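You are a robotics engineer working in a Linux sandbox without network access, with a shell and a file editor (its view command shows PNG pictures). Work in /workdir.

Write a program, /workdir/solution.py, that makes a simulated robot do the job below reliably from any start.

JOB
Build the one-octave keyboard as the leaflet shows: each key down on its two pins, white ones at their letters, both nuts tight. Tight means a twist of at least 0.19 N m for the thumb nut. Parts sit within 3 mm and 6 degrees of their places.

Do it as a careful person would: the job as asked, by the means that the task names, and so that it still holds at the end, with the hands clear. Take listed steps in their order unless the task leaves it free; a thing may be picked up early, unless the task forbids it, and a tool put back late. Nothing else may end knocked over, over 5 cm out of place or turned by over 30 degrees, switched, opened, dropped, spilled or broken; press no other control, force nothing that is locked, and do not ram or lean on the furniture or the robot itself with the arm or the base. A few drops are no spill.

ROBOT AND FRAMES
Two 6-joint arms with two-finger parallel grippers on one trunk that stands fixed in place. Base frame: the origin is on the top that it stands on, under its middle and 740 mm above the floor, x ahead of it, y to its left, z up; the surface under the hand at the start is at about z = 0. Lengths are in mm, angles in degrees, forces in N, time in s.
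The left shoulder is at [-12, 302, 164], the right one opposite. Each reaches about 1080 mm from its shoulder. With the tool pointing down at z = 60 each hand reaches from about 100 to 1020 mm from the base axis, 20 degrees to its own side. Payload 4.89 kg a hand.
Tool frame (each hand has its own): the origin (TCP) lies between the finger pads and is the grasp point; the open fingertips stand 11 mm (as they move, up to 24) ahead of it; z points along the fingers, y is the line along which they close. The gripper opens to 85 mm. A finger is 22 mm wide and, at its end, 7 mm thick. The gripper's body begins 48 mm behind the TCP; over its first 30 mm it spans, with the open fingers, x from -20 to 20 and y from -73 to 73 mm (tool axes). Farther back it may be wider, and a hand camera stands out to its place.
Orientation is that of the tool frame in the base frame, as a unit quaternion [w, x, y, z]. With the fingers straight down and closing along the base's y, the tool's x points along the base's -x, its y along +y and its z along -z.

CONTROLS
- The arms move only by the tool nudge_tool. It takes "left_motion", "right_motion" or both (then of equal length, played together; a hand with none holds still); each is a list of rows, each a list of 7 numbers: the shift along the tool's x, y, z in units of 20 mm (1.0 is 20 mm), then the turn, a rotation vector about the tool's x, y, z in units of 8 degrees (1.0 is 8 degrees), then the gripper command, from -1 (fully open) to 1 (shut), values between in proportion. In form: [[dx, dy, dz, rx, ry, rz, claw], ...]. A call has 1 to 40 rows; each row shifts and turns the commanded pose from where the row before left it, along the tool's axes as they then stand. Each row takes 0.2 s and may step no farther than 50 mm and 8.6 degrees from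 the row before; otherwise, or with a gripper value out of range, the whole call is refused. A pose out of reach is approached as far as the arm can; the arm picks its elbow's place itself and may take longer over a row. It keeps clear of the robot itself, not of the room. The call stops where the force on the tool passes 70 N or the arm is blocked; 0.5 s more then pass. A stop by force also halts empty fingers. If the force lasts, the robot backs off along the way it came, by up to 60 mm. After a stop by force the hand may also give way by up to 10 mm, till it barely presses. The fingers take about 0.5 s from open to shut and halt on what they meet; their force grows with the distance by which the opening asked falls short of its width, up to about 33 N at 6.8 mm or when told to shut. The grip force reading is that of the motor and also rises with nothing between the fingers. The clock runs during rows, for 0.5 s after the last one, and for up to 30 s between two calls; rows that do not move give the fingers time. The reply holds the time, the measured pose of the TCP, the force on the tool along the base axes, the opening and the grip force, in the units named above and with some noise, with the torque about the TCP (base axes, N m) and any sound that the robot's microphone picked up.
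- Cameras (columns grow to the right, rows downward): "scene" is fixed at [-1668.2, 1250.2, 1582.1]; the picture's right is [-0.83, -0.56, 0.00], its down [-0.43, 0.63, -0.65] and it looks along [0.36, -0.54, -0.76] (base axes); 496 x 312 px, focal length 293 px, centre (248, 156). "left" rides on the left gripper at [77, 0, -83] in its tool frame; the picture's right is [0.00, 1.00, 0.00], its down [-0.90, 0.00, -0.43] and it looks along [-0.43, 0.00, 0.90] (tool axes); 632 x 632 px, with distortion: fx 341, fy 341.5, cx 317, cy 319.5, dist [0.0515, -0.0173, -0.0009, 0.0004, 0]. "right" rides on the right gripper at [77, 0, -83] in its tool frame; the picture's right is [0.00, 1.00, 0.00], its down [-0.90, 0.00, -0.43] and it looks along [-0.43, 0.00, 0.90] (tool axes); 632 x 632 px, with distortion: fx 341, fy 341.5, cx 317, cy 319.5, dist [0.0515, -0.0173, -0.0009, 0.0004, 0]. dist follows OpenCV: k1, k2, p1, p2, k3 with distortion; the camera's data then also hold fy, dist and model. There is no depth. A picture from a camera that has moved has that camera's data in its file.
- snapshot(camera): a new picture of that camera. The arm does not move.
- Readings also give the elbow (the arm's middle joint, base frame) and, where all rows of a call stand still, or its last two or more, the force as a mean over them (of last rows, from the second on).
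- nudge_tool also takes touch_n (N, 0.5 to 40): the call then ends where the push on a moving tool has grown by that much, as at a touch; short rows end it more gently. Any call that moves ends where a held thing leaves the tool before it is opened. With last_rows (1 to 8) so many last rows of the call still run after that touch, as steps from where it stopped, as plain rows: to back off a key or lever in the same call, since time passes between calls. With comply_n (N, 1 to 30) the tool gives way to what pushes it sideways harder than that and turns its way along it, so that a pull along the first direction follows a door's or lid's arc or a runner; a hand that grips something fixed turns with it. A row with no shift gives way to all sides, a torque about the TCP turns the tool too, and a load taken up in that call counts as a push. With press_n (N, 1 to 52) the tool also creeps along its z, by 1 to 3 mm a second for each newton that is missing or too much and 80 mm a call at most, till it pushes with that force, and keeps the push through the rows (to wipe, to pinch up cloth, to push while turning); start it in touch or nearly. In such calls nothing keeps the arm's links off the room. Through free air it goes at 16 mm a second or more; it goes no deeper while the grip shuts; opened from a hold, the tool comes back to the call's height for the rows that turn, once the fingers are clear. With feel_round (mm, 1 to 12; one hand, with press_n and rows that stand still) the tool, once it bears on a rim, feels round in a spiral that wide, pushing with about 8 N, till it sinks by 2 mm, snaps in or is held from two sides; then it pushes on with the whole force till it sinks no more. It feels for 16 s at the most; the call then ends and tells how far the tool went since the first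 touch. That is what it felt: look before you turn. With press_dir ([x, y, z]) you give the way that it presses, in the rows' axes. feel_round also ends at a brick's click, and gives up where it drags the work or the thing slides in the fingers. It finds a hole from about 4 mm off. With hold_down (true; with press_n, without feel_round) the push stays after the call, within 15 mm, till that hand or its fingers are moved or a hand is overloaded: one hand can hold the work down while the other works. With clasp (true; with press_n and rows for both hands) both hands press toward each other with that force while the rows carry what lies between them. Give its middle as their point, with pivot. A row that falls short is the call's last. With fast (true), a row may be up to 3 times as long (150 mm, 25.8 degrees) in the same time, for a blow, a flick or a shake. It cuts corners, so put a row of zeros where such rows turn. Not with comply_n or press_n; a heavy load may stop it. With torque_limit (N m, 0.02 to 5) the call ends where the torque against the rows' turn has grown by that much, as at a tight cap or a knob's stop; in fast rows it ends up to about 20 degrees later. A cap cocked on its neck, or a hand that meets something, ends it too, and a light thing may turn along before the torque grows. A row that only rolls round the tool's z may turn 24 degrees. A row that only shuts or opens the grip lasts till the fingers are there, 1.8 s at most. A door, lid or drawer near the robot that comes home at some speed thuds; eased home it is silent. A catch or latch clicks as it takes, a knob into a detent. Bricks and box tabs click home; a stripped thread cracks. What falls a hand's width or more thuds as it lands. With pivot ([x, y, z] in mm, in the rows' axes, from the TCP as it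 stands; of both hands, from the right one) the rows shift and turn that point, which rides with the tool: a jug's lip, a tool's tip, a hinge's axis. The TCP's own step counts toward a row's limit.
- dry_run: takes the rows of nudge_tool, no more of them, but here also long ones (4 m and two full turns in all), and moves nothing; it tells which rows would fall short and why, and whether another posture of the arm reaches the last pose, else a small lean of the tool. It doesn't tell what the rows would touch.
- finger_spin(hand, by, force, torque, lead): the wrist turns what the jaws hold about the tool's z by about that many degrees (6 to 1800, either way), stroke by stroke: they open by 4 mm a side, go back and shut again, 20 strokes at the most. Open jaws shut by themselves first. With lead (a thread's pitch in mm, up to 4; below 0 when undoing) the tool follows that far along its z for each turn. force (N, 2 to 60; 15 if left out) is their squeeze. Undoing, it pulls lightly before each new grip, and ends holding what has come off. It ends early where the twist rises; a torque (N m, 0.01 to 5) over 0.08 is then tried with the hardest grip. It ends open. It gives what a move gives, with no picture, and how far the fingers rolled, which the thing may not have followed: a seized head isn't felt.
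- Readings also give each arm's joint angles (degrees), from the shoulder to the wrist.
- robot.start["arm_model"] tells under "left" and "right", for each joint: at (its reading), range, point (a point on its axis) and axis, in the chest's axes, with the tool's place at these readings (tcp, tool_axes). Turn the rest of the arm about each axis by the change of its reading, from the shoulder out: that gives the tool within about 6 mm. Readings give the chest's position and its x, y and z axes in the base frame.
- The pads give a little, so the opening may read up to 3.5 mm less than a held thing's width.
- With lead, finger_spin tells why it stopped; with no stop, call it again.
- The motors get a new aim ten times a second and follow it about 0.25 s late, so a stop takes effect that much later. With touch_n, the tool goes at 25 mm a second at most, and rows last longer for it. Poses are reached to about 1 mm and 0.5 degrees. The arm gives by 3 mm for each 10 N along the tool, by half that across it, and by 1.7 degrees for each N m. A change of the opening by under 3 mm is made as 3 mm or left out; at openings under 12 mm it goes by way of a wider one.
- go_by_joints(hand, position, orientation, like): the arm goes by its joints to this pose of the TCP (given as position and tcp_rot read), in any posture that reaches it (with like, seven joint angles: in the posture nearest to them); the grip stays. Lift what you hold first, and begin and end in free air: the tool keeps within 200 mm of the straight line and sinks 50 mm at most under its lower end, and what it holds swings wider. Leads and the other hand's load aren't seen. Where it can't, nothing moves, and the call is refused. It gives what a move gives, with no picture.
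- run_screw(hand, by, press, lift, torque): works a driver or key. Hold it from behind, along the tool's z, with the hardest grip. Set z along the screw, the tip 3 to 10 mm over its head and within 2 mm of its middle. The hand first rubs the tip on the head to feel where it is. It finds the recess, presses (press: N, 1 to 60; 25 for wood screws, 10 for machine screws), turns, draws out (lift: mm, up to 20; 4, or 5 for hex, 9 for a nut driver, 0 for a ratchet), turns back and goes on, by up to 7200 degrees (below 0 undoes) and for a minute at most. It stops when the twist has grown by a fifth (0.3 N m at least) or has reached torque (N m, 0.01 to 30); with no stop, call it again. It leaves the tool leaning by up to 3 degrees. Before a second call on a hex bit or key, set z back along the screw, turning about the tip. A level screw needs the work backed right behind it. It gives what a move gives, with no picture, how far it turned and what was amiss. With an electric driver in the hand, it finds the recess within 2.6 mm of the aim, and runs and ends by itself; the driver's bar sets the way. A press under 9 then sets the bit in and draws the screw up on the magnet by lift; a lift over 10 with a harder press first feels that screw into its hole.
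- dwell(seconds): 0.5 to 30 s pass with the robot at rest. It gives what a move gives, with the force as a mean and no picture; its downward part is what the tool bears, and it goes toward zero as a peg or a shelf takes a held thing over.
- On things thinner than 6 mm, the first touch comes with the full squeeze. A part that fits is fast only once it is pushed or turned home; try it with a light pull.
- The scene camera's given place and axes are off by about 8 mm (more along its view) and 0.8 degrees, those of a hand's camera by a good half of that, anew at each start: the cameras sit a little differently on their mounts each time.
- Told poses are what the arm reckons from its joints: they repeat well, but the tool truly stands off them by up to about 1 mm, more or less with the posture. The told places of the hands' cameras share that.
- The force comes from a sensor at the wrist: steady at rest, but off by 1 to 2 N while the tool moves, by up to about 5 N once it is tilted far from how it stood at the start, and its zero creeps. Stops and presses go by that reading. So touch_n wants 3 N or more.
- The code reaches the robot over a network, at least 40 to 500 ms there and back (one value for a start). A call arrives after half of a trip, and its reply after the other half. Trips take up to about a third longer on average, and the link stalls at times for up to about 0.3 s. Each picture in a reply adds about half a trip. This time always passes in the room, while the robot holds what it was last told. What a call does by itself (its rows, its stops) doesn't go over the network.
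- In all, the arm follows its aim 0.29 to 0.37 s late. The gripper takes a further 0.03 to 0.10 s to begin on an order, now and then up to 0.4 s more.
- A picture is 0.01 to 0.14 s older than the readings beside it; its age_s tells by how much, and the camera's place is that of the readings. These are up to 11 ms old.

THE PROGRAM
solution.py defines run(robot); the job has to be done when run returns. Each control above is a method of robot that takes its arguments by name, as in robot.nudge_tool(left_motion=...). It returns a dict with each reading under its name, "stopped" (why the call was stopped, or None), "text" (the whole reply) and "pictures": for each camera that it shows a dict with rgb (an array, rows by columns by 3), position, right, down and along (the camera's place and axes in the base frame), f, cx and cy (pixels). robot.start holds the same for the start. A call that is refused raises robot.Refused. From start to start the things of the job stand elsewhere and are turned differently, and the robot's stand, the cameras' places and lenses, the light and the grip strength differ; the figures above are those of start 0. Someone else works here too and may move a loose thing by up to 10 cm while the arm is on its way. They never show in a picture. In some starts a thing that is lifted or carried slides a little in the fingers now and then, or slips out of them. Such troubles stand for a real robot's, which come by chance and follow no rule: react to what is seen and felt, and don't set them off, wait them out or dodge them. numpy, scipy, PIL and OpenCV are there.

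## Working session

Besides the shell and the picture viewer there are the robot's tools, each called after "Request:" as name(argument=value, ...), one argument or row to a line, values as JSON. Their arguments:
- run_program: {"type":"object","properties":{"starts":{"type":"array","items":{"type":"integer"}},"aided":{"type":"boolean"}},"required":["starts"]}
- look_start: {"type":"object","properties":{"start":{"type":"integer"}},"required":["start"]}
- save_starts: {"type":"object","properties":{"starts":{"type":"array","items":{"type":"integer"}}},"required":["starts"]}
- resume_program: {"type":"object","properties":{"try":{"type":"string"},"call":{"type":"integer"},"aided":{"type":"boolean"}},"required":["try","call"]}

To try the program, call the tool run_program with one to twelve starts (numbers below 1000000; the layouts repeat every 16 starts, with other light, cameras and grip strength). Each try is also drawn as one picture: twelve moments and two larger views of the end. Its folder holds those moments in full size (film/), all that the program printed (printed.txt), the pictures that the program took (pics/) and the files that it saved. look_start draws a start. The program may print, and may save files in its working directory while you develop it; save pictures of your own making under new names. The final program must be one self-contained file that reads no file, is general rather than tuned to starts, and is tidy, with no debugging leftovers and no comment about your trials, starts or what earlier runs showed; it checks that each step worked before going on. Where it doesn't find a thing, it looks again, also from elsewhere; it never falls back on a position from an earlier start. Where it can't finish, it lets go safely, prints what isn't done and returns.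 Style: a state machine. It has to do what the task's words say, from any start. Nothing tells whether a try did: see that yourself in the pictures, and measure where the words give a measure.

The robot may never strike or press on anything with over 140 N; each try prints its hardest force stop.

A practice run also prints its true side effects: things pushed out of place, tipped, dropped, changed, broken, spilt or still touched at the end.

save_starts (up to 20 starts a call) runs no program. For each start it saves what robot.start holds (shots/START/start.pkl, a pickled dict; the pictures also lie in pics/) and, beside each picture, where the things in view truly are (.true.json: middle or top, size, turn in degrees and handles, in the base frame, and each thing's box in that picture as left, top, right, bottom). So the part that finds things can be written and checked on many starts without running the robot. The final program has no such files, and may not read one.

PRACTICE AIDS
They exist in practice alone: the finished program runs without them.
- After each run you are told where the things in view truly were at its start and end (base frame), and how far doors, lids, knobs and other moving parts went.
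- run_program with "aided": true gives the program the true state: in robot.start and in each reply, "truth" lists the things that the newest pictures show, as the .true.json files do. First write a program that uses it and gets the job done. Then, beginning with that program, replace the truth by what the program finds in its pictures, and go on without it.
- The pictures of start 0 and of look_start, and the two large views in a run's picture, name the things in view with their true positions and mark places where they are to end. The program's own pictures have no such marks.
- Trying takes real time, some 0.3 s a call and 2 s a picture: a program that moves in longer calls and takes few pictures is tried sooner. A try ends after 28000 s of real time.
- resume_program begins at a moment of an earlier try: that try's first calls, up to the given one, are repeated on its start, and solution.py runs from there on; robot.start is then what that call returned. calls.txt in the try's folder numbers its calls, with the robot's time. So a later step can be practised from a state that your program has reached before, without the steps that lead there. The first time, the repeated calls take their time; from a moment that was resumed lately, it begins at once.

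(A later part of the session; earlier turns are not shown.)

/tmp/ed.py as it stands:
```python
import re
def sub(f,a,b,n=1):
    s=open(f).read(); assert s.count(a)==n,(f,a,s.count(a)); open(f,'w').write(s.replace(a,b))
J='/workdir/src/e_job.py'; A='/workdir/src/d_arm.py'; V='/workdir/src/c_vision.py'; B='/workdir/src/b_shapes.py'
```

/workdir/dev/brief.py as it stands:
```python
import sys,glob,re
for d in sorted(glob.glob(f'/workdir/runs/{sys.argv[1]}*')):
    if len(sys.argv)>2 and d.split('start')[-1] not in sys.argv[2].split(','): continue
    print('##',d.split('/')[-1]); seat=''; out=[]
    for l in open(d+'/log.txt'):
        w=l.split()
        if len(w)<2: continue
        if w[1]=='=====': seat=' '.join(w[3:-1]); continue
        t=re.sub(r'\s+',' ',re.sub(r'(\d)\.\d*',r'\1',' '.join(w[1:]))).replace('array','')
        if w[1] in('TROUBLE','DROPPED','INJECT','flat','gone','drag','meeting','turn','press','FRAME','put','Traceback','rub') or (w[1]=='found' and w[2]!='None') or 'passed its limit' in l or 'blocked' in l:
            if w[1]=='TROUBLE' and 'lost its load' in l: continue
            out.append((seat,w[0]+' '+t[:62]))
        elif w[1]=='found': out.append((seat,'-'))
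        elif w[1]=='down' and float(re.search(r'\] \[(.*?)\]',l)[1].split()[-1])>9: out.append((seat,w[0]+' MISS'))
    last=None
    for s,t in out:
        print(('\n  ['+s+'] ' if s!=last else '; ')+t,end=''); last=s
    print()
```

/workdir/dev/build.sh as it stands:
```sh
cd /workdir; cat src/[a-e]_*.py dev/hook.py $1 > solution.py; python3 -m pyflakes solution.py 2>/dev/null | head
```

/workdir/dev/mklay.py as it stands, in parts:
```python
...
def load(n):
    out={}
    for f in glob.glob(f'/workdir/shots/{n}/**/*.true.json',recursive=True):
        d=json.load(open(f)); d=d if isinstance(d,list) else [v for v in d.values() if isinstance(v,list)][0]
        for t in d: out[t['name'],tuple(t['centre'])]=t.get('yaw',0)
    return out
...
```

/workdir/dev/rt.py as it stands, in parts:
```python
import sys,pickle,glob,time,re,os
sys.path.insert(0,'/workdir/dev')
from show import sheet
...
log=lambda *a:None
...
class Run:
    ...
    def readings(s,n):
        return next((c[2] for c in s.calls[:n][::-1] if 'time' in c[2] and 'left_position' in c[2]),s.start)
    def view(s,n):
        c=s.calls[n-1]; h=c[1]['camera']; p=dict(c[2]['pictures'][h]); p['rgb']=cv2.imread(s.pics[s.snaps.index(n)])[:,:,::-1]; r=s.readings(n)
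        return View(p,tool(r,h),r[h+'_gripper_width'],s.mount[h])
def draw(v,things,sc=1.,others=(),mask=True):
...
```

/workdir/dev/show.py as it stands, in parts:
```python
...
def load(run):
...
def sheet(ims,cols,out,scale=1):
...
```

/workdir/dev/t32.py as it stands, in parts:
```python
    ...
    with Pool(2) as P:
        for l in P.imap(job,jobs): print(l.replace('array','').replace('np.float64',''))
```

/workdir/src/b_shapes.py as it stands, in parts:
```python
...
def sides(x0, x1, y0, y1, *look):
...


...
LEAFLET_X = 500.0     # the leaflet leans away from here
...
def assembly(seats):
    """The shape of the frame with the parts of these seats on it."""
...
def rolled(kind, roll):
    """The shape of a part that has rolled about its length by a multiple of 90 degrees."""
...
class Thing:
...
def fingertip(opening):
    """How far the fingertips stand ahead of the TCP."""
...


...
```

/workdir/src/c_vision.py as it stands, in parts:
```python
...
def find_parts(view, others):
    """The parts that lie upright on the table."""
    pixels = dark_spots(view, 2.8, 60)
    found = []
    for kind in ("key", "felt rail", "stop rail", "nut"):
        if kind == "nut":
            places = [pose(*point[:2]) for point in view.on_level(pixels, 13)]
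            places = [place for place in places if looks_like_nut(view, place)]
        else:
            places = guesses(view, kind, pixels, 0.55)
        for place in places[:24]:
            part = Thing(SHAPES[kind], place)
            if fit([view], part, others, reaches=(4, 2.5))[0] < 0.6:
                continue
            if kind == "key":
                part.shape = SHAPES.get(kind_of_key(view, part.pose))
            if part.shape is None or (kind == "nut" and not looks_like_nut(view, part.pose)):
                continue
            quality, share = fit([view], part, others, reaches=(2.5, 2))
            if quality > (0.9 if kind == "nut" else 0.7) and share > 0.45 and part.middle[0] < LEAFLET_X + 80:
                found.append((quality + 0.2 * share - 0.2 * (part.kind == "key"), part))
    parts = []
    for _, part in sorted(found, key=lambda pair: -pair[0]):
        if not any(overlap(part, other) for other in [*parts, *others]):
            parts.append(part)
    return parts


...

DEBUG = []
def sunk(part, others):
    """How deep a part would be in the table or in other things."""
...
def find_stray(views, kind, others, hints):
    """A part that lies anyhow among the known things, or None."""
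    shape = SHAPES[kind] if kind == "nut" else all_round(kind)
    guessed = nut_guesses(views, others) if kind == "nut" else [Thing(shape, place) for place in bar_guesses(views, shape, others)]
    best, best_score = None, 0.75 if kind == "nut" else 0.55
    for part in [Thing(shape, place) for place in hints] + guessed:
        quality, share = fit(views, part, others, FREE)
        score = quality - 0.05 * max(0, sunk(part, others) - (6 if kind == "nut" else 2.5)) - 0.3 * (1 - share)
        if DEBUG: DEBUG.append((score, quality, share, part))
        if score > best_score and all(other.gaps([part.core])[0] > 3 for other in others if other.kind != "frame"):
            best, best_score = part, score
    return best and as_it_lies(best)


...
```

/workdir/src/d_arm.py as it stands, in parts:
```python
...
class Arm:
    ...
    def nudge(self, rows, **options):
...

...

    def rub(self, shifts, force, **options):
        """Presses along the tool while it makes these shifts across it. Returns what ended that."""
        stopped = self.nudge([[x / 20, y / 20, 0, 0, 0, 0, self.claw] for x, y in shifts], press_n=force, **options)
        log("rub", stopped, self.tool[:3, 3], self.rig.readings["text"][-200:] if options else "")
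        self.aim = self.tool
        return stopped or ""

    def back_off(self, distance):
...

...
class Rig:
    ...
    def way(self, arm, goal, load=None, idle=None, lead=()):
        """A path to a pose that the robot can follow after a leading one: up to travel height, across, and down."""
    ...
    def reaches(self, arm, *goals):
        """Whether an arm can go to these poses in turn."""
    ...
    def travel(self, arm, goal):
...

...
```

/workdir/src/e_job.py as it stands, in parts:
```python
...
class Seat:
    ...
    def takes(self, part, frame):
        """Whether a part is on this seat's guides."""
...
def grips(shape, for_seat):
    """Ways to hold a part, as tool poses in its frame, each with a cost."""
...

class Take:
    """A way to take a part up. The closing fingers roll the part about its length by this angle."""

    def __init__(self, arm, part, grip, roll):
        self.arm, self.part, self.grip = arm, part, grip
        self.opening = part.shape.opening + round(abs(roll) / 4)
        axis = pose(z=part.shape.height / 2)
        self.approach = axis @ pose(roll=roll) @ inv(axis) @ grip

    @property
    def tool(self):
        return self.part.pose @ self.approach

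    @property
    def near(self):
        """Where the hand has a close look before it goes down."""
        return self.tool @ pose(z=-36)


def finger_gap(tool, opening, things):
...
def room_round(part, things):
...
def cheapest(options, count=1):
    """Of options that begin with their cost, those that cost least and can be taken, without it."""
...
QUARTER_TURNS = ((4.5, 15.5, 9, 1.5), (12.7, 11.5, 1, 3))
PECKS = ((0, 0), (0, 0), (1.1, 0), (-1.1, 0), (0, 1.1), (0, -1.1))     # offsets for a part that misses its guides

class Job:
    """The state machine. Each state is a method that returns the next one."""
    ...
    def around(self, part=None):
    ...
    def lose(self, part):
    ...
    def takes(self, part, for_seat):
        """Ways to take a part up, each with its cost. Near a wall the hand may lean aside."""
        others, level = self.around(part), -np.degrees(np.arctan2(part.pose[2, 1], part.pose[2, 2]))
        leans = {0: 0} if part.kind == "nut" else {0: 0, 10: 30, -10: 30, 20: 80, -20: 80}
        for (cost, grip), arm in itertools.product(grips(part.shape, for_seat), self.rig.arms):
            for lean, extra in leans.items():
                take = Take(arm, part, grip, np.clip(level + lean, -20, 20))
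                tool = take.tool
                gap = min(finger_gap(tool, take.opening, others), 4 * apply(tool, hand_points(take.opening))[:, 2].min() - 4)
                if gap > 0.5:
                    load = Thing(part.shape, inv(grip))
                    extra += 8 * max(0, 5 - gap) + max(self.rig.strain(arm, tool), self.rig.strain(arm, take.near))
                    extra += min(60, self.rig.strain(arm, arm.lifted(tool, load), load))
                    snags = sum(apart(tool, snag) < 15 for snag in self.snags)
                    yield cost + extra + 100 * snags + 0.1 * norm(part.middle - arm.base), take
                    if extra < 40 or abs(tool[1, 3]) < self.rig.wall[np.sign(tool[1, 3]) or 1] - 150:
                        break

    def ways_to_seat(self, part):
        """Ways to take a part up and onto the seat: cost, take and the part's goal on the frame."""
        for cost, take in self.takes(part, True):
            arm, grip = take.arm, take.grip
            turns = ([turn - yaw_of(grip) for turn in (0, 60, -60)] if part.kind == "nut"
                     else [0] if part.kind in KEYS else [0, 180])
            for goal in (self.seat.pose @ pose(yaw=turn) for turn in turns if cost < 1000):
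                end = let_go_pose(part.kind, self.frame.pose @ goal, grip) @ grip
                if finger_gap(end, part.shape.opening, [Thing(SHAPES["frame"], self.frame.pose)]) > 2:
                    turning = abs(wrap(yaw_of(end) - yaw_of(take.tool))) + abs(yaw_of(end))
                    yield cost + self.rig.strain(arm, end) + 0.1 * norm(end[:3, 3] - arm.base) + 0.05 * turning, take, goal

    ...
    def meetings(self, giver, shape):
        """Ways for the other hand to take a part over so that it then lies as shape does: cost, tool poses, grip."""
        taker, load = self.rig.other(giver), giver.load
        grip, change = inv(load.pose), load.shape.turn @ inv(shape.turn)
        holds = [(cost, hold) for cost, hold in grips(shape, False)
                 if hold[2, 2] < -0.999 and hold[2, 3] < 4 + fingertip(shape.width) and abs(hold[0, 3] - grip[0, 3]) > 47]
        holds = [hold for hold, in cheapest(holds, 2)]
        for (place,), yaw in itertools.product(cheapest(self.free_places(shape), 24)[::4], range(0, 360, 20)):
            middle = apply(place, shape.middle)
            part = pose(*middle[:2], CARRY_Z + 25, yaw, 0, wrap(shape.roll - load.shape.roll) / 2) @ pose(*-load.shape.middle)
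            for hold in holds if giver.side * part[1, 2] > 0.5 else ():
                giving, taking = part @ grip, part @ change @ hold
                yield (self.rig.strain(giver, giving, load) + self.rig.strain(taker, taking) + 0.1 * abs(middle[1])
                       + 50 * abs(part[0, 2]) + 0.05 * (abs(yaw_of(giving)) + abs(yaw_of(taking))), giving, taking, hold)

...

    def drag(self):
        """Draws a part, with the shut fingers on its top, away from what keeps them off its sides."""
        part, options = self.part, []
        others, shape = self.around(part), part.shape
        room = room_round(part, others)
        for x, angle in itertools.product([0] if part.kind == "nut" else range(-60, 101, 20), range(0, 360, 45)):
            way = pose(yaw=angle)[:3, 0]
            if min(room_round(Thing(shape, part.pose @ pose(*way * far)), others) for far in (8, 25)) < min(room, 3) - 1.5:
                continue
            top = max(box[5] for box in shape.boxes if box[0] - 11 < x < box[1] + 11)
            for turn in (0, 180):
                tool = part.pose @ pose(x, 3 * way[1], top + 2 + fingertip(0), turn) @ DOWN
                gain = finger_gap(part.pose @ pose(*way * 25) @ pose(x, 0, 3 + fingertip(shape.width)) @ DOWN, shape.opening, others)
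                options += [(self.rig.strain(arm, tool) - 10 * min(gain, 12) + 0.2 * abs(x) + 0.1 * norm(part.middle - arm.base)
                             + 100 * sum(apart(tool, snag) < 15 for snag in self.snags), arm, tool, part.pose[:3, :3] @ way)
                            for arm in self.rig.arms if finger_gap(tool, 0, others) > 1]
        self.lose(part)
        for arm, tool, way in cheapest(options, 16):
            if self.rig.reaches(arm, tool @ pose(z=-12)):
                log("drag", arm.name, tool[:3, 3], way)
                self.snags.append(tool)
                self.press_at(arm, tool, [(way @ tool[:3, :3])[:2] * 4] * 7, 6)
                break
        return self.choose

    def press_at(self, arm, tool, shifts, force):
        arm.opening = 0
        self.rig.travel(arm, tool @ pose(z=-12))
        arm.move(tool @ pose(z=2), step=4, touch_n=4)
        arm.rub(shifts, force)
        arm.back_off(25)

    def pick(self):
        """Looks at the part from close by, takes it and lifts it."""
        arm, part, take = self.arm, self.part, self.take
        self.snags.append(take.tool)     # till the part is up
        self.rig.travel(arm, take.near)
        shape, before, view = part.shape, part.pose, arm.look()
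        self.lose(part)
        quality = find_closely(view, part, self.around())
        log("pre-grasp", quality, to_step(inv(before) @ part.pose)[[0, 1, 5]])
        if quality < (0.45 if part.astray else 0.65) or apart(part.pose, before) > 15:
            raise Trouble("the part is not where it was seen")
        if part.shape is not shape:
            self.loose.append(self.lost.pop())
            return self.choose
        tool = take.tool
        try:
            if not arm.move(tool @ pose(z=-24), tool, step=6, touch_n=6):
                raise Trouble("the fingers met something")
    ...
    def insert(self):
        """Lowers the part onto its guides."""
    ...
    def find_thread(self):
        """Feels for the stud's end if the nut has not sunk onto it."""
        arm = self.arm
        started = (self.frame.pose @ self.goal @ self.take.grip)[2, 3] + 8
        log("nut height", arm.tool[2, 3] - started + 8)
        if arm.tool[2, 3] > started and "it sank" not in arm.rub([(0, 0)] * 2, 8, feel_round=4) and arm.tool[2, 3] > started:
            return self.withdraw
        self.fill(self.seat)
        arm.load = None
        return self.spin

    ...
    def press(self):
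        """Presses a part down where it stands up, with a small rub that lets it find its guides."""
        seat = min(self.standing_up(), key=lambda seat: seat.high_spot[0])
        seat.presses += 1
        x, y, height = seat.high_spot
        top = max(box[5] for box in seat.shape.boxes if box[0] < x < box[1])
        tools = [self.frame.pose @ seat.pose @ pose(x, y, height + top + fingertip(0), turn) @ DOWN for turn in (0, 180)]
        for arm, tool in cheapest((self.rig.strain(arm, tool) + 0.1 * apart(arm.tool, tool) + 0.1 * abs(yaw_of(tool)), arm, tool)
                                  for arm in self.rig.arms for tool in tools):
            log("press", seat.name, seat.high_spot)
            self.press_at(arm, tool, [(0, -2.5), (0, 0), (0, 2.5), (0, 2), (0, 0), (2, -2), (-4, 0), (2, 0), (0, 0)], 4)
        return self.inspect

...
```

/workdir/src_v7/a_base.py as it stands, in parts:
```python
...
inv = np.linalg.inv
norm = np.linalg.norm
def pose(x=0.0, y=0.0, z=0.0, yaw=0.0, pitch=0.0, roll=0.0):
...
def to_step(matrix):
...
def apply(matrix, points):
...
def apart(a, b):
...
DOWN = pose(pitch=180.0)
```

```bash
cd /workdir; sed -i 's/None, 0.75 if kind == "nut" else 0.55/None, 0.8 if kind == "nut" else 0.55/' src/c_vision.py; OMP_NUM_THREADS=1 timeout 560 python3 dev/t32.py '0[12]*' all 2>&1 | grep -v ' nut -> ' | python3 -c "
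import sys,re
n=0
for l in sys.stdin:
    n+=1
    sc=[float(x) for x in re.findall(r'\((0\.\d+|1\.0),',l.split('|')[1])] if '|' in l else [1]
    if sc and max(sc)>0.68: print(l[:230].rstrip())
print(n)"
```

```text
016_start1 88 sharp -> 0 | rim [(0.98, 110, -159, 6), (0.8, 110, -159, 8), (0.6, 111, -162, 7)] | [([109.0, -160.0, 7.0], 0)]  3s
016_start1 227 stop rail -> None | rim [(0.68, 347, -191, 5), (0.6, 248, 299, 6), (0.78, 244, 296, 16)] | []  2s
016_start11 170 sharp -> None | rim [(0.53, 378, 28, 12), (0.46, 378, 28, 15), (0.72, 379, 27, 7)] | [([113.0, -5.0, 7.0], 0)]  2s
016_start11 861 stop rail -> None | rim [(0.4, 243, 577, 2), (0.52, 230, 622, 5), (0.77, 454, -12, 63)] | [([69.0, 61.0, 7.0], 0)]  2s
016_start13 119 sharp -> None | rim [(0.69, 290, -293, 26), (0.35, 199, -308, 22), (0.52, 209, -259, 30)] | [([171.0, -117.0, 7.0], 0), ([115.0, -92.0, 7.0], 0)]  2s
016_start13 161 E -> None | rim [(0.41, 478, -317, 41), (0.62, 387, -375, 12), (0.72, 397, -381, 7)] | [([171.0, -117.0, 7.0], 0), ([115.0, -92.0, 7.0], 0)]  3s
016_start13 215 B -> None | rim [(0.38, 293, -343, 28), (0.7, 387, -377, 10), (0.45, 250, -352, 28)] | [([171.0, -117.0, 7.0], 0), ([115.0, -92.0, 7.0], 0)]  2s
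016_start8 86 sharp -> 90 | rim [(0.36, 190, -329, 21), (0.35, 236, -231, 15), (0.81, 194, -276, 25)] | [([178.0, -46.0, 7.0], 0)]  2s
016_start8 165 C -> None | rim [(0.41, 184, -582, 22), (0.53, 189, -278, 4), (0.69, 156, -133, 18)] | []  3s
017_start111 320 stop rail -> 180 | rim [(0.6, 233, 520, 3), (0.91, 171, -22, 24), (0.83, 170, -29, 18)] | [([171.0, -34.0, 7.0], 0), ([150.0, 27.0, 7.0], 0)]  3s
017_start111 411 stop rail -> 90 | rim [(0.56, 242, 478, 2), (0.49, 242, 521, 5), (0.8, 170, -28, 20)] | [([171.0, -34.0, 7.0], 0), ([150.0, 27.0, 7.0], 0)]  3s
017_start111 487 stop rail -> 180 | rim [(0.61, 231, 436, 4), (0.9, 171, -24, 21), (0.81, 170, -28, 19)] | [([171.0, -34.0, 7.0], 0), ([150.0, 27.0, 7.0], 0)]  3s
017_start111 574 stop rail -> None | rim [(0.53, 482, 517, 5), (0.77, 171, -26, 18), (0.77, 173, -23, 21)] | [([171.0, -34.0, 7.0], 0), ([150.0, 27.0, 7.0], 0)]  3s
017_start111 580 stop rail -> 90 | rim [(0.48, 340, 395, 5), (0.31, 388, 487, 7), (0.83, 383, 479, 17)] | [([171.0, -34.0, 7.0], 0)]  3s
017_start111 619 stop rail -> 180 | rim [(0.55, 242, 435, 5), (0.86, 171, -24, 21), (0.69, 170, -29, 18)] | [([171.0, -34.0, 7.0], 0), ([150.0, 27.0, 7.0], 0)]  3s
017_start111 625 stop rail -> None | rim [(0.44, 212, -154, 28), (0.31, 388, 487, 6), (0.7, 386, 482, 16)] | [([171.0, -34.0, 7.0], 0)]  3s
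017_start111 828 stop rail -> None | rim [(0.56, 151, 30, -3), (0.47, 242, 479, 2), (0.72, 150, 31, 21)] | [([171.0, -34.0, 7.0], 0), ([150.0, 27.0, 7.0], 0)]  3s
019_start219 114 stop rail -> None | rim [(0.41, 251, 487, 16), (0.43, 469, 44, 14), (0.71, 242, 494, 12)] | [([113.0, -5.0, 7.0], 0)]  2s
021_start305 394 F -> None | rim [(0.69, 244, -331, 19), (0.62, 243, -303, 25), (0.72, 244, -358, 27)] | [([109.0, -160.0, 7.0], 0)]  3s
021_start309 362 C -> None | rim [(0.57, 360, -77, -1), (0.73, 358, -76, 1), (0.53, 262, -124, 26)] | []  3s
021_start309 513 F -> None | rim [(0.75, 358, -72, 9), (0.73, 358, -71, 10), (0.47, 357, -88, 21)] | []  2s
021_start316 283 E -> None | rim [(0.76, 386, -379, 11), (0.48, 518, -286, 3), (0.49, 396, -383, 23)] | []  3s
99
```

```bash
cd /workdir; awk '$1>=361' runs/021_start311/log.txt | grep -E "plan|width|TROUBLE|drag|pre-grasp" | cut -c1-150 | head -48; python3 - <<'E'
import sys; sys.path.insert(0,'dev')
from rt import *
r=Run('021_start311')
ns=[n for n in r.snaps if 364<n<385]; print(ns)
sheet([draw(r.view(n),[],mask=False) for n in (ns[0],ns[2],ns[3])],3,'v/s1.png',0.9)
print(sorted(pickle.load(open(r.d+'/states.pkl','rb'))))
E
```

```text
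376 plan right D [ 323.72 -716.81    9.  ] [24.    0.   35.49  0.   -0.    0.  ] True 20.0
379 pre-grasp 1.0 [-0.41 -0.01 -0.01]
381 width 0.0
383 TROUBLE the fingers did not close on the part
397 plan right D [ 323.56 -712.75    9.  ] [24.    0.   35.49  0.   -0.    0.  ] True 20.0
400 pre-grasp 1.0 [-0.35  0.06 -0.04]
402 width 0.0
404 TROUBLE the fingers did not close on the part
417 drag right [ 269.54 -709.76   44.24] [-1.   -0.04 -0.  ]
436 plan right D [ 307.84 -710.06    9.  ] [60.    0.   35.49  0.   -0.    0.  ] True 20.0
439 pre-grasp 1.0 [-0.52  0.18 -0.05]
441 width 0.0
443 TROUBLE the fingers did not close on the part
457 plan right D [ 307.96 -707.19    9.  ] [24.    0.   35.49  0.   -0.    0.  ] True 20.0
460 pre-grasp 1.0 [-0.47  0.15 -0.03]
462 TROUBLE the fingers met something
476 plan right D [ 307.74 -707.09    9.  ] [24.    0.   35.49  0.   -0.    0.  ] True 20.0
479 pre-grasp 1.0 [-0.13 -0.13 -0.05]
481 TROUBLE the fingers met something
495 plan right D [ 307.86 -706.97    9.  ] [24.    0.   35.49  0.   -0.    0.  ] True 20.0
498 pre-grasp 1.0 [-0.23 -0.23 -0.02]
500 TROUBLE the fingers met something
514 plan right D [ 307.87 -707.14    9.  ] [24.    0.   35.49  0.   -0.    0.  ] True 20.0
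517 pre-grasp 1.0 [-0.52  0.07 -0.06]
519 TROUBLE the fingers met something
533 plan right D [ 307.82 -707.14    9.  ] [24.    0.   35.49  0.   -0.    0.  ] True 20.0
536 pre-grasp 1.0 [-0.35 -0.17 -0.02]
538 TROUBLE the fingers met something
552 plan right D [ 307.95 -707.13    9.  ] [24.    0.   35.49  0.   -0.    0.  ] True 20.0
555 pre-grasp 1.0 [-0.54  0.1  -0.03]
557 TROUBLE the fingers met something
571 plan right D [ 307.71 -706.99    9.  ] [24.    0.   35.49  0.   -0.    0.  ] True 20.0
574 pre-grasp 1.0 [-0.17 -0.19 -0.05]
576 TROUBLE the fingers met something
590 plan right D [ 307.88 -706.87    9.  ] [24.    0.   35.49  0.   -0.    0.  ] True 20.0
593 pre-grasp 1.0 [-0.36 -0.17 -0.07]
595 TROUBLE the fingers met something
608 drag right [ 253.9  -710.02   44.24] [-1.   -0.05 -0.  ]
627 plan right D [ 293.73 -708.74    9.  ] [72.    0.   35.49  0.   -0.    0.  ] True 20.0
630 pre-grasp 1.0 [-0.18  0.26 -0.05]
632 width 0.0
634 TROUBLE the fingers did not close on the part
[368, 371, 374, 379]
[50, 63, 75, 102, 129, 154, 167, 179, 195, 221, 234, 246, 273, 298, 323, 349, 362, 374, 383, 395, 404, 416, 422, 434, 443, 455, 462, 474, 481, 493, 500, 512, 519, 531, 538, 550, 557, 569, 576, 588, 595, 607, 613, 625, 634, 646]
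```

View /workdir/v/s1.png

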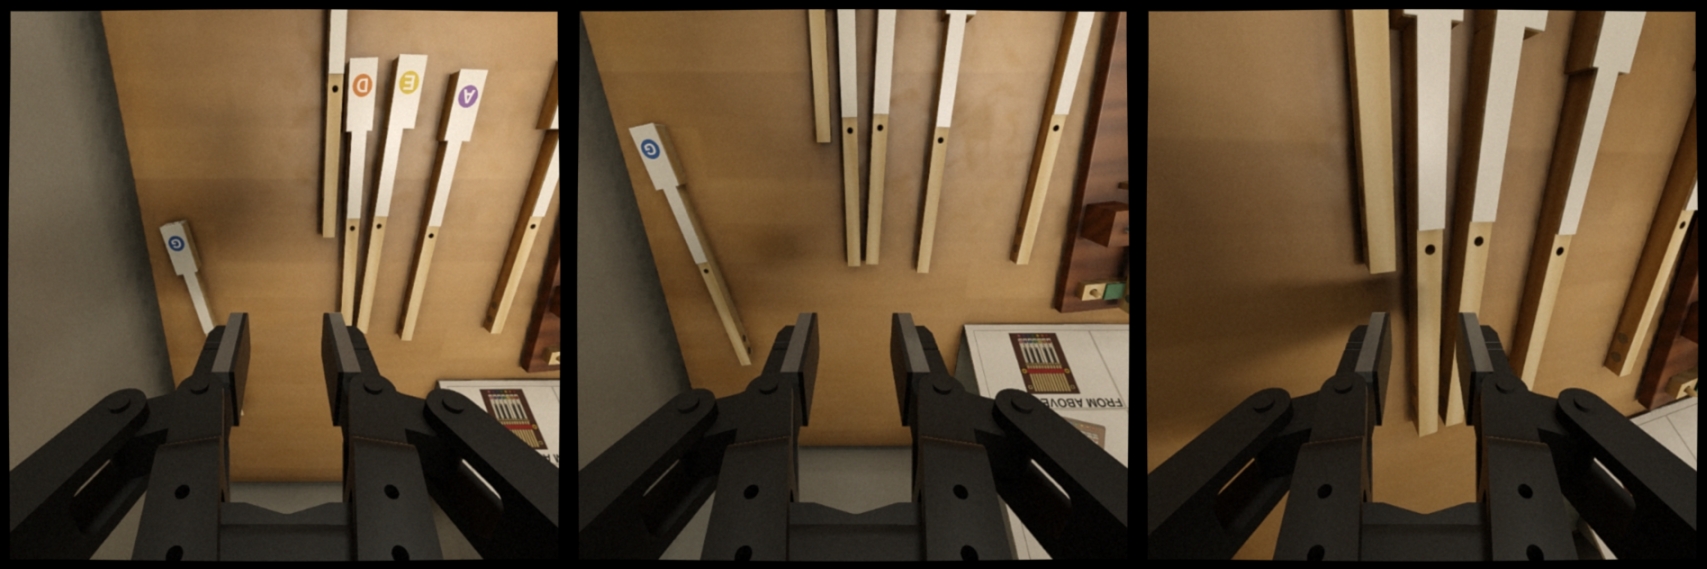

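```bash
cd /workdir; cat > /tmp/e2.py <<'E'
exec(open('/tmp/ed.py').read())
sub(A,'''    def rub(self, shifts, force, **options):
        """Presses along the tool while it makes these shifts across it. Returns what ended that."""
        stopped = self.nudge([[x / 20, y / 20, 0, 0, 0, 0, self.claw] for x, y in shifts], press_n=force, **options)
''','''    def rub(self, path, force, **options):
        """Presses along the tool while it follows a path, given from where it stands. Returns what ended that."""
        rows = self.rows([step if step is None else self.aim @ step for step in path], 4)
        stopped = self.nudge(rows, press_n=force, **options)
''')
s=open(J).read(); a=s.index('    def drag(self):'); b=s.index('    def pick(self):')
open(J,'w').write(s[:a]+'''    def drag(self):
        """Draws a part, with the shut fingers on its top, away from what keeps them off its sides."""
        part, options = self.part, []
        others, shape = self.around(part), part.shape
        spots = [0] if part.kind == "nut" else range(-60, 101, 40)
        for rank, (shift,) in enumerate(cheapest(self.shifts(part), 12)):
            for x, y, turn, arm in itertools.product(spots, (0, 3, -3), (0, 180), self.rig.arms):
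                top = max(box[5] for box in shape.boxes if box[0] - 11 < x < box[1] + 11)
                touch = pose(x, y, top + fingertip(0), turn) @ DOWN
                start, end = part.pose @ touch, part.pose @ shift @ touch
                gap = min(finger_gap(start, 0, others), finger_gap(end, 0, others))
                cost = 10 * rank + 100 * max(0, 3 - gap) + 0.2 * abs(x - 20) + abs(y) + self.snag_cost(start)
                cost += self.rig.strain(arm, start) + self.rig.strain(arm, end) + 0.1 * norm(part.middle - arm.base)
                options.append((cost, arm, start, end))
        self.lose(part)
        for arm, start, end in cheapest(options, 16):
            if self.rig.reaches(arm, start @ pose(z=-14)):
                log("drag", arm.name, start[:3, 3], to_step(inv(start) @ end))
                self.snags.append(start)
                self.press_at(arm, start, [None, None, inv(start) @ end, None], 6)
                break
        return self.choose

    def press_at(self, arm, tool, path, force):
        arm.opening = 0
        self.rig.travel(arm, tool @ pose(z=-14))
        arm.move(tool @ pose(z=2), step=4, touch_n=4)
        arm.rub(path, force)
        arm.back_off(25)

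'''+s[b:])
sub(J,'''    def ways_to_seat(self, part):''','''    def snag_cost(self, tool):
        return 300 * sum(apart(tool, snag) < 15 for snag in self.snags)

    def shifts(self, part):
        """Moves of a part in its own plane that make room for the fingers, each with its cost. Loose parts may give way."""
        shape, others = part.shape, self.around(part)
        holds = [hold for _, hold in plain_grips(shape) if hold[1, 1] > 0]
        least = min(room_round(part, [self.frame]), 3) - 1.5
        for move in itertools.product((-70, -40, -18, 0, 18, 40, 70), (-25, -16, -8, 0, 8, 16, 25), [0], (-6, -3, 0, 3, 6)):
            half, whole = (Thing(shape, part.pose @ pose(*np.multiply(move, share))) for share in (0.5, 1))
            inside = apply(whole.pose, shape.hull)[:, 0].max() < max(LEAFLET_X, apply(part.pose, shape.hull)[:, 0].max())
            if any(move) and inside and min(room_round(moved, [self.frame]) for moved in (half, whole)) > least:
                gaps = [finger_gap(whole.pose @ hold, shape.opening, others) for hold in holds]
                strain = min(self.rig.strain(arm, whole.pose @ holds[np.argmax(gaps)]) for arm in self.rig.arms)
                yield (20 * max(0, 8 - max(gaps)) + 8 * max(0, 2 - room_round(whole, others)) + np.abs(move) @ (0.5, 1, 0, 3)
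                       + min(strain, 300)), pose(*move)

    def ways_to_seat(self, part):''')
sub(J,'''                    snags = sum(apart(tool, snag) < 15 for snag in self.snags)
                    yield cost + extra + 100 * snags + 0.1 * norm(part.middle - arm.base), take''','''                    yield cost + extra + self.snag_cost(tool) + 0.1 * norm(part.middle - arm.base), take''')
sub(J,'''class Take:''','''def plain_grips(shape):
    """The grips from straight above that reach farthest down."""
    return [(cost, grip) for cost, grip in grips(shape, False) if grip[2, 2] < -0.999 and grip[2, 3] < 4 + fingertip(shape.width)]


class Take:''')
sub(J,'''        holds = [(cost, hold) for cost, hold in grips(shape, False)
                 if hold[2, 2] < -0.999 and hold[2, 3] < 4 + fingertip(shape.width) and abs(hold[0, 3] - grip[0, 3]) > 47]
        holds = [hold for hold, in cheapest(holds, 2)]
''','''        holds = [hold for hold, in cheapest((way for way in plain_grips(shape) if abs(way[1][0, 3] - grip[0, 3]) > 47), 2)]
''')
sub(J,'''                if gap > 0.5:
''','''                if gap > 0.5 and take.depth > 4.5:
''')
sub(J,'''        self.approach = axis @ pose(roll=roll) @ inv(axis) @ grip
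''','''        self.approach = axis @ pose(roll=roll) @ inv(axis) @ grip
        tips = [(x, y * self.opening / 2, fingertip(self.opening)) for y in (-1, 1) for x in (-11, 11)]
        self.depth = part.shape.height - apply(self.approach, tips)[:, 2].reshape(2, 2).min(1).max()     # of the higher finger
''')
sub(J,'''arm.rub([(0, 0)] * 2, 8, feel_round=4)''','''arm.rub([None], 8, feel_round=4)''')
sub(J,'''[(0, -2.5), (0, 0), (0, 2.5), (0, 2), (0, 0), (2, -2), (-4, 0), (2, 0), (0, 0)], 4)''','''RUB, 4)''')
sub(J,'''PECKS = (''','''RUB = (pose(0, -2.5), None, pose(0, 0), pose(0, 2), None, pose(2, 0), pose(-2, 0), pose(0, 0), None)
PECKS = (''')
sub(J,'''quality < (0.45 if part.astray else 0.65) or''','''quality < (0.45 if part.astray and part.kind != "nut" else 0.65) or''')
sub(V,'''        if DEBUG: DEBUG.append((score, quality, share, part))
''','')
sub(V,'''DEBUG = []
''','')
E
python3 /tmp/e2.py; sh dev/build.sh; cat > dev/t35.py <<'E'
import sys; sys.path.insert(0,'/workdir/dev')
from rt import *
import rt
r=Run('021_start311'); s=pickle.load(open(r.d+'/states.pkl','rb'))[374]
class R: start={**r.start,**r.readings(374)}
job=Job(R); job.loose=[Thing(rolled(k,ro),np.array(p)) for k,ro,p in s['loose']]; job.rig.wall=s['wall']
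for seat,v in zip(job.seats,s['seats']): seat.filled,seat.down,seat.tight=v
job.frame=Thing(assembly([t for t in job.seats if t.filled]),np.array(s['frame']))
D=next(p for p in job.loose if p.kind=='D'); t=time.time()
print([(round(c),to_step(k.grip@DOWN)) for c,k in sorted(job.takes(D,False),key=lambda o:o[0])[:3]],time.time()-t); t=time.time()
for c,m in sorted(job.shifts(D),key=lambda o:o[0])[:12]: print(round(c),to_step(m))
print(time.time()-t)
for k in ('C','sharp','nut','felt rail'):
  for ro in (0,90,180):
    sh=rolled(k,ro); print(k,ro,sorted({(round(g[2,3]-fingertip(sh.width)),roll,round(Take(None,Thing(sh,np.eye(4)),g,roll).depth,1)) for fs in (0,1) for c,g in grips(sh,fs) if g[2,2]<-.999 for roll in (0,10,20)}).__repr__().replace('np.float64',''))
E
python3 dev/t35.py
```

```text
[] 5.989410638809204
24 [40.  0.  0.  0.  0.  0.]
28 [ 0. -8.  0.  0.  0. -6.]
32 [  0. -16.   0.   0.   0.   0.]
33 [40.  0.  0.  0.  0. -3.]
35 [18. -8.  0.  0.  0. -6.]
35 [-18.  -8.   0.   0.   0.  -3.]
39 [-18.  -8.   0.   0.   0.  -6.]
40 [ 0. -8.  0.  0.  0. -3.]
41 [-18. -16.   0.   0.   0.   0.]
41 [ 18. -16.   0.   0.   0.   0.]
41 [  0. -25.   0.   0.   0.   0.]
41 [  0. -16.   0.   0.   0.  -3.]
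5.3970863819122314
C 0 [(3, 0, (12.7)), (3, 10, (10.5)), (3, 20, (7.6)), (7, 0, (8.7)), (7, 10, (6.5)), (7, 20, (3.8)), (8, 0, (7.7)), (8, 10, (5.6)), (8, 20, (2.9)), (11, 0, (4.7)), (11, 10, (2.6)), (11, 20, (0.0))]
C 90 [(3, 0, (9.5)), (3, 10, (7.0)), (3, 20, (3.9)), (5, 0, (7.6)), (5, 10, (5.1)), (5, 20, (2.1)), (7, 0, (5.5)), (7, 10, (3.1)), (7, 20, (0.1)), (8, 0, (4.6)), (8, 10, (2.2)), (8, 20, (-0.7))]
C 180 [(3, 0, (12.7)), (3, 10, (10.5)), (3, 20, (7.6)), (7, 0, (8.7)), (7, 10, (6.5)), (7, 20, (3.8)), (8, 0, (7.7)), (8, 10, (5.6)), (8, 20, (2.9)), (11, 0, (4.7)), (11, 10, (2.6)), (11, 20, (0.0))]
sharp 0 [(3, 0, (12.8)), (3, 10, (10.6)), (3, 20, (7.8)), (8, 0, (7.8)), (8, 10, (5.7)), (8, 20, (3.1)), (11, 0, (4.8)), (11, 10, (2.7)), (11, 20, (0.3))]
sharp 90 [(3, 0, (8.3)), (3, 10, (5.8)), (3, 20, (2.7)), (4, 0, (7.6)), (4, 10, (5.1)), (4, 20, (2.0)), (7, 0, (4.6)), (7, 10, (2.2)), (7, 20, (-0.8))]
sharp 180 [(3, 0, (12.8)), (3, 10, (10.6)), (3, 20, (7.8)), (8, 0, (7.8)), (8, 10, (5.7)), (8, 20, (3.1)), (11, 0, (4.8)), (11, 10, (2.7)), (11, 20, (0.3))]
nut 0 [(3, 0, (8.8)), (3, 10, (5.1)), (3, 10, (5.7)), (3, 10, (6.5)), (3, 10, (7.4)), (3, 10, (8.5)), (3, 10, (9.5)), (3, 10, (10.5)), (3, 20, (0.7)), (3, 20, (1.9)), (3, 20, (3.6)), (3, 20, (5.5)), (3, 20, (7.6)), (3, 20, (9.8)), (3, 20, (11.8)), (8, 0, (3.8)), (8, 10, (0.1)), (8, 10, (0.8)), (8, 10, (1.6)), (8, 10, (2.5)), (8, 10, (3.5)), (8, 10, (4.6)), (8, 10, (5.5)), (8, 20, (-4.0)), (8, 20, (-2.8)), (8, 20, (-1.1)), (8, 20, (0.8)), (8, 20, (2.9)), (8, 20, (5.1)), (8, 20, (7.1))]
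nut 90 [(3, 0, (8.8)), (3, 10, (5.1)), (3, 20, (0.7)), (8, 0, (3.8)), (8, 10, (0.1)), (8, 20, (-4.0))]
nut 180 [(3, 0, (3.8)), (3, 10, (0.1)), (3, 10, (0.7)), (3, 10, (1.5)), (3, 10, (2.5)), (3, 10, (3.5)), (3, 10, (4.5)), (3, 10, (5.5)), (3, 20, (-4.1)), (3, 20, (-2.9)), (3, 20, (-1.3)), (3, 20, (0.7)), (3, 20, (2.8)), (3, 20, (4.9)), (3, 20, (7.0))]
felt rail 0 [(3, 0, (10.5)), (3, 10, (7.8)), (3, 20, (4.5)), (6, 0, (7.5)), (6, 10, (4.9)), (6, 20, (1.7)), (9, 0, (4.5)), (9, 10, (1.9)), (9, 20, (-1.2))]
felt rail 90 [(3, 0, (14.7)), (3, 10, (12.3)), (3, 20, (9.3)), (10, 0, (7.7)), (10, 10, (5.4)), (10, 20, (2.7)), (13, 0, (4.7)), (13, 10, (2.5)), (13, 20, (-0.1))]
felt rail 180 [(3, 0, (10.5)), (3, 10, (7.8)), (3, 20, (4.5)), (6, 0, (7.5)), (6, 10, (4.9)), (6, 20, (1.7)), (9, 0, (4.5)), (9, 10, (1.9)), (9, 20, (-1.2))]
```

```bash
cd /workdir; python3 - <<'E'
exec(open('/tmp/ed.py').read())
sub(J,"if gap > 0.5 and take.depth > 4.5:","if gap > 0.5 and take.depth > 2.5:")
sub(J,"""                    extra += 8 * max(0, 5 - gap) + max(self.rig.strain(arm, tool), self.rig.strain(arm, take.near))
""","""                    extra += 8 * max(0, 5 - gap) + 15 * max(0, 4.5 - take.depth)
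                    extra += max(self.rig.strain(arm, tool), self.rig.strain(arm, take.near))
""")
E
python3 dev/brief.py 021 309,310,313,314 | cut -c1-900; awk '/===== the stop rail/{f=1} f' runs/021_start309/log.txt | head -60 | cut -c1-190
```

```text
## 021_start309

  [key C sharp] 87 INJECT the key C sharp 1; 100 found (180, ([ 356, -142, 49]), ([-26, 10 , 2])); 112 meeting [321 -11 148 ] 0 -0 72; 126 put down sharp 270 [318 198 5] -0; 139 found (270, ([319, 197 , 5]), ([1, 0 , 0])); 150 meeting [285 19 141] 179 -0 72; 164 put down sharp 0 [288 12 14] 0
  [key C] 311 INJECT the key C 0; 324 found (180, ([ 367, -306, 8 ]), ([0, 0, 3])); 335 meeting [433 -17 142] 0 -0 24; 349 put down C 270 [318 1 11] 0; 362 found (270, ([320, 0, 10 ]), ([ 0, -0, -0])); 375 meeting [348 -16 141] -0 -0 72; 389 put down C 0 [318 -4 9 ] 0
  [key D] 423 TROUBLE the part is not where it was seen; 435 flat D [ 397 -575 9 ]; -
  [key F] 500 INJECT the key F 0; 513 found (90, ([ 337, -269, 53]), ([-33, 2, 7])); 525 meeting [277 -26 150] -179 -0 -12; 539 put down F 0 [318 -4 9 ] -0
  [key G] 580 INJECT the key G 0; 593 flat G [ 354 -589 9 ]; -
  [stop rail] 688 MISS; 697 MISS
## 021_start310

  [felt rail] 66 TROUBLE the part has slid in the fingers; 72 put down felt rail 0 [349 347 7 ] 1
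  [key F sharp] 163 TROUBLE the part has slid in the fingers; 168 put down sharp 0 [382 130 14] 4
  [right nut] 518 rub stopped in row 2 (right hand): it sank and bears again, or
## 021_start313

  [key G sharp] 168 DROPPED at [ 299 -156 132] 0; 181 flat sharp [ 337 -156 14]; -; 193 TROUBLE the part has slid in the fingers; 198 put down sharp 0 [ 336 -156 14] 2
  [key B] 480 DROPPED at [ 273 -844 136] 0; 493 flat B [ 212 -843 9 ]; -
  [left nut] 562 put down nut 0 [332 -45 6 ] 0; 572 INJECT flip; 575 turn over [332 -45 0 ] -0; 608 found (180, ([331 , -45, 6 ]), ([0, 0, 0])); 620 turn over [332 -45 0 ] -0; 653 flat nut [331 -45 6 ]; -; 664 DROPPED at [ 356 -242 131] 0; 677 flat nut [ 352 -203 6 ]; -
  [right nut] 723 put down nut 0 [332 -45 6 ] -0; 741 rub stopped in row 2 (right hand): it sank and bears again, or
## 021_start314

  [key G sharp] 165 INJECT the key G sharp 0; 178 flat sharp [447 158 14]; -
  [key A sharp] 275 flat F [ 321 -344 9 ]; 275 flat C [ 321 -393 9 ]; -; 287 found (270, ([375, 54, 4]), ([ 0, -0, -0])); 300 meeting [324 23 139] -179 -0 -12; 314 put down sharp 0 [339 -8 14] 1
  [left nut] 566 TROUBLE the part is not where it was seen; 578 flat nut [ 46 -65 6 ]; -
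672 ===== the stop rail 916.0
674 plan right stop rail [208.02 254.23   7.  ] [ 70.     0.    27.24   0.    -0.   180.  ] False -0.0
677 pre-grasp 1.0 [-2.49 -0.62 -0.  ]
679 width 22.0
681 lifted 0.85 [ 0.48 -0.21 -0.    0.    0.   -0.44]
684 in hand 0.85 [ 1.85 -0.34 -0.    0.    0.   -0.47] 22.0
684 frame 0.77 0.06 [-0.07  2.24  0.13 -0.04]
685   miss [-0.09  0.69 -0.66  0.4   0.08  0.18]
686   miss [ 0.23 -0.1  -0.06 -0.08  0.08  0.18]
687 stopped: stopped in row 4 (right hand): the force on the tool changed by as much as was asked; the commanded pose now lies on the row's line, as far along as the tool got
688 down [ 0.16  0.3  25.47 -0.16  0.   -0.12] [25.47 25.46] 1.0 [0.7, 0.0, 0.8] [0.0, 0.04, 0.01]
692 in hand 0.84 [ 1.88 -0.24 -0.    0.    0.   -0.46] 22.0
692 frame 0.77 0.16 [-0.24 -0.15  0.03  0.19]
693   miss [-0.29 -0.24 -0.36  0.4   0.25 -0.13]
694   miss [ 0.51 -0.12  0.04  0.   -0.32 -0.13]
695   miss [-0.4   0.06  0.04  0.   -0.32 -0.13]
696 stopped: stopped in row 4 (right hand): the force on the tool changed by as much as was asked; the commanded pose now lies on the row's line, as far along as the tool got
697 down [-0.72  0.19 25.57 -0.08 -0.08 -0.25] [25.46 25.67] 0.95 [0.7, -0.7, 1.2] [0.1, 0.05, 0.02]
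701 in hand 0.85 [ 1.33 -0.6  -0.    0.    0.   -0.35] 22.0
701 frame 0.86 0.16 [ 0.1   0.18 -0.2   0.02]
702   miss [ 0.16 -0.35 -0.36  0.   -0.16 -0.21]
703 stopped: stopped in row 8 (right hand): the force on the tool changed by as much as was asked; the commanded pose now lies on the row's line, as far along as the tool got
704 down [ 1.01 -0.03  1.66  0.    0.16  0.33] [1.87 1.44] 0.86 [0.6, -0.8, 0.7] [-0.05, 0.05, -0.01]
714 frame 0.85 0.19 [-0.15 -2.11 -0.38 -0.21]
714 check the stop rail 0.9 0.93 [ 0.17 -0.62  0.75 -0.99 -0.32  0.55] [0.34 1.16]
714 ===== the left nut 967.4
716 plan right nut [101.19 -84.53   6.5 ] [ 0.    0.   27.07  0.   -0.    0.  ] False -0.0
719 pre-grasp 1.0 [-0.18 -0.62 -0.92]
721 width 25.2
723 lifted 0.85 [ 0.19 -0.13  0.   -0.   -0.   -0.  ]
726 in hand 0.94 [ 0.03 -0.01  0.   -0.   -0.   -0.  ] 25.2
726 frame 0.89 0.1 [-0.22  0.23  0.05  0.21]
727   miss [-0.01  0.28 -0.43  0.   -0.11  0.15]
728 stopped: stopped in row 5 (right hand): the force on the tool changed by as much as was asked; the commanded pose now lies on the row's line, as far along as the tool got
728 nut height 5.83
729 {'stopped': None, 'time': 1048.7, 'fingers rolled': 1020.0, 'strokes': 7} [360.  -81.2  96.3] 38.5
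731 {'stopped': None, 'time': 1111.7, 'fingers rolled': 900.0, 'strokes': 6} [359.4 -80.3  93. ] 38.5
733 {'stopped': 'the twist at the wrist rose to the torque asked for', 'time': 1171.8, 'fingers rolled': 420.0, 'strokes': 7} [358.6 -80.2  94. ] 38.5
742 frame 0.86 0.19 [-0.74  0.46 -0.25  0.37]
742 check the key A sharp 0.87 0.79 [ 0.59  0.19  1.12 -0.03  0.53 -0.17] [1.68 0.25]
742 check the left nut 0.93 1.0 [ 0.02 -0.93  1.82  0.25 -0.52 -0.  ] [1.82]
742 ===== the right nut 1181.5
744 plan right nut [97.72 13.17  6.5 ] [   0.      0.     27.07   -0.     -0.   -165.  ] False 0.0
747 pre-grasp 1.0 [-0.37 -0.45  3.31]
749 width 25.6
751 lifted 1.0 [-0.05 -0.3   0.   -0.    0.   -0.  ]
754 in hand 0.61 [ 0.85  0.93  0.   -0.    0.   -0.  ] 25.6
754 frame 0.84 0.12 [-0.39 -0.31  0.13  0.17]
755   miss [ 0.01 -0.23 -0.13  0.26 -0.01 -0.17]
756   miss [-0.09 -0.06 -0.23  0.26 -0.01 -0.17]
757   miss [-0.15  0.03 -0.03  0.26 -0.01 -0.17]
758 stopped: stopped in row 5 (right hand): the force on the tool changed by as much as was asked; the commanded pose now lies on the row's line, as far along as the tool got
758 nut height 6.83
759 {'stopped': None, 'time': 1275.7, 'fingers rolled': 990.0, 'strokes': 7} [ 362.8 -280.3   96.6] 38.5
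761 {'stopped': None, 'time': 1338.5, 'fingers rolled': 900.0, 'strokes': 6} [ 363.2 -280.5   93.2] 38.5
763 {'stopped': 'the twist at the wrist rose to the torque asked for', 'time': 1398.6, 'fingers rolled': 420.0, 'strokes': 7} [ 361.5 -281.8   94.8] 38.5
772 frame 0.88 0.18 [-0.65 -0.88 -0.38 -0.77]
772 check the key A sharp 0.88 0.79 [ 0.73  0.27  1.21 -0.07  0.46 -0.06] [1.69 0.45]
772 check the left nut 0.93 1.0 [ 0.12 -0.79  1.69  0.15 -0.51  0.  ] [1.69]
772 check the right nut 0.92 1.0 [ 0.39 -0.76  0.73  0.22 -0.07 -0.  ] [0.73]
```

```bash
cd /workdir; for k in 310 313; do echo == $k; grep -B5 "has slid" runs/021_start$k/log.txt | grep -v frame | cut -c1-170; done; echo; grep -B3 -A3 "flat [FC]" runs/021_start314/log.txt | cut -c1-170;  grep -h "scan" runs/021_start314/log.txt | head -4 | cut -c1-260
```

```text
== 310
55 plan left felt rail [232.18 362.22   7.  ] [ 39.2    0.    29.15  18.82  -0.   179.01] False -0.0
58 pre-grasp 0.91 [-1.26  1.09 -0.14]
60 width 18.0
62 lifted 0.94 [ 1.21  0.43 -3.71  0.   -5.74 -0.03]
66 in hand 0.94 [ 1.72  0.15 -3.66  0.   -5.74 -0.02] 18.0
66 TROUBLE the part has slid in the fingers
--
153 plan left sharp [382.63 130.91  14.35] [78.   0.  27.5  0.  -0.   0. ] False -0.0
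156 pre-grasp 0.93 [-0.42 -0.35  0.16]
158 width 11.5
160 lifted 0.68 [ 0.25 -0.35 -0.    0.   -0.    0.27]
163 in hand 0.74 [ 1.09 -0.23 -5.13 -0.01 -4.48  0.28] 11.5
163 TROUBLE the part has slid in the fingers
== 313
183 plan right sharp [ 337.28 -156.48   14.35] [40.   0.  27.5  0.  -0.   0. ] False -0.0
186 pre-grasp 1.0 [ 0.44 -0.28  0.01]
188 width 11.5
190 lifted 0.87 [-0.46  0.17 -0.   -0.   -0.    0.12]
193 in hand 0.85 [-2.2  -0.27 -8.26 -0.   -2.68 -0.01] 11.5
193 TROUBLE the part has slid in the fingers

263 scan 450 -495.82 [ 450.3 -495.4] [746, 596] key(349,-339) key(349,-389) nut(83,0) nut(100,-99) stop rail(487,240) G(329,-644) A(322,-437) E(299,-484) B(360,-536) D(25
275 seek sharp 250.47 -273.94
275 frame 0.89 0.77 [ 0.12 -0.24  0.07 -0.03]
275 flat F [ 321.72 -344.34    9.  ]
275 flat C [ 321.84 -393.98    9.  ]
275 found None
287 seek sharp 330 -195.82
287 frame 0.94 0.76 [-0.18  0.14 -0.03  0.03]
22 scan 310 -377.59 [ 309.2 -377.4] [746, 596] A(322,-437) C(321,-393) F(321,-344) E(299,-484) B(360,-536) D(253,-585) key(355,-640)
26 scan 310 -557.59 [ 309.4 -558. ] [746, 596] G(329,-644) key(175,-325) A(322,-437) C(321,-393) F(321,-344) E(299,-484) B(360,-536) D(253,-585)
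44 scan 310 2.41 [310.    2.3] [746, 596] sharp(373,100) felt rail(224,204) sharp(354,-33) sharp(372,60) sharp(333,25) G(329,-644) key(175,-325) A(322,-437) C(321,-393) F(321,-344) E(299,-484) B(360,-536) D(253,-585)
48 scan 310 182.41 [309.2 181.8] [746, 596] stop rail(487,240) sharp(373,100) felt rail(224,204) sharp(354,-33) sharp(372,60) sharp(333,25) G(329,-644) key(175,-325) A(322,-437) C(321,-393) F(321,-344) E(299,-484) B(360,-536) D(253,-585)
```

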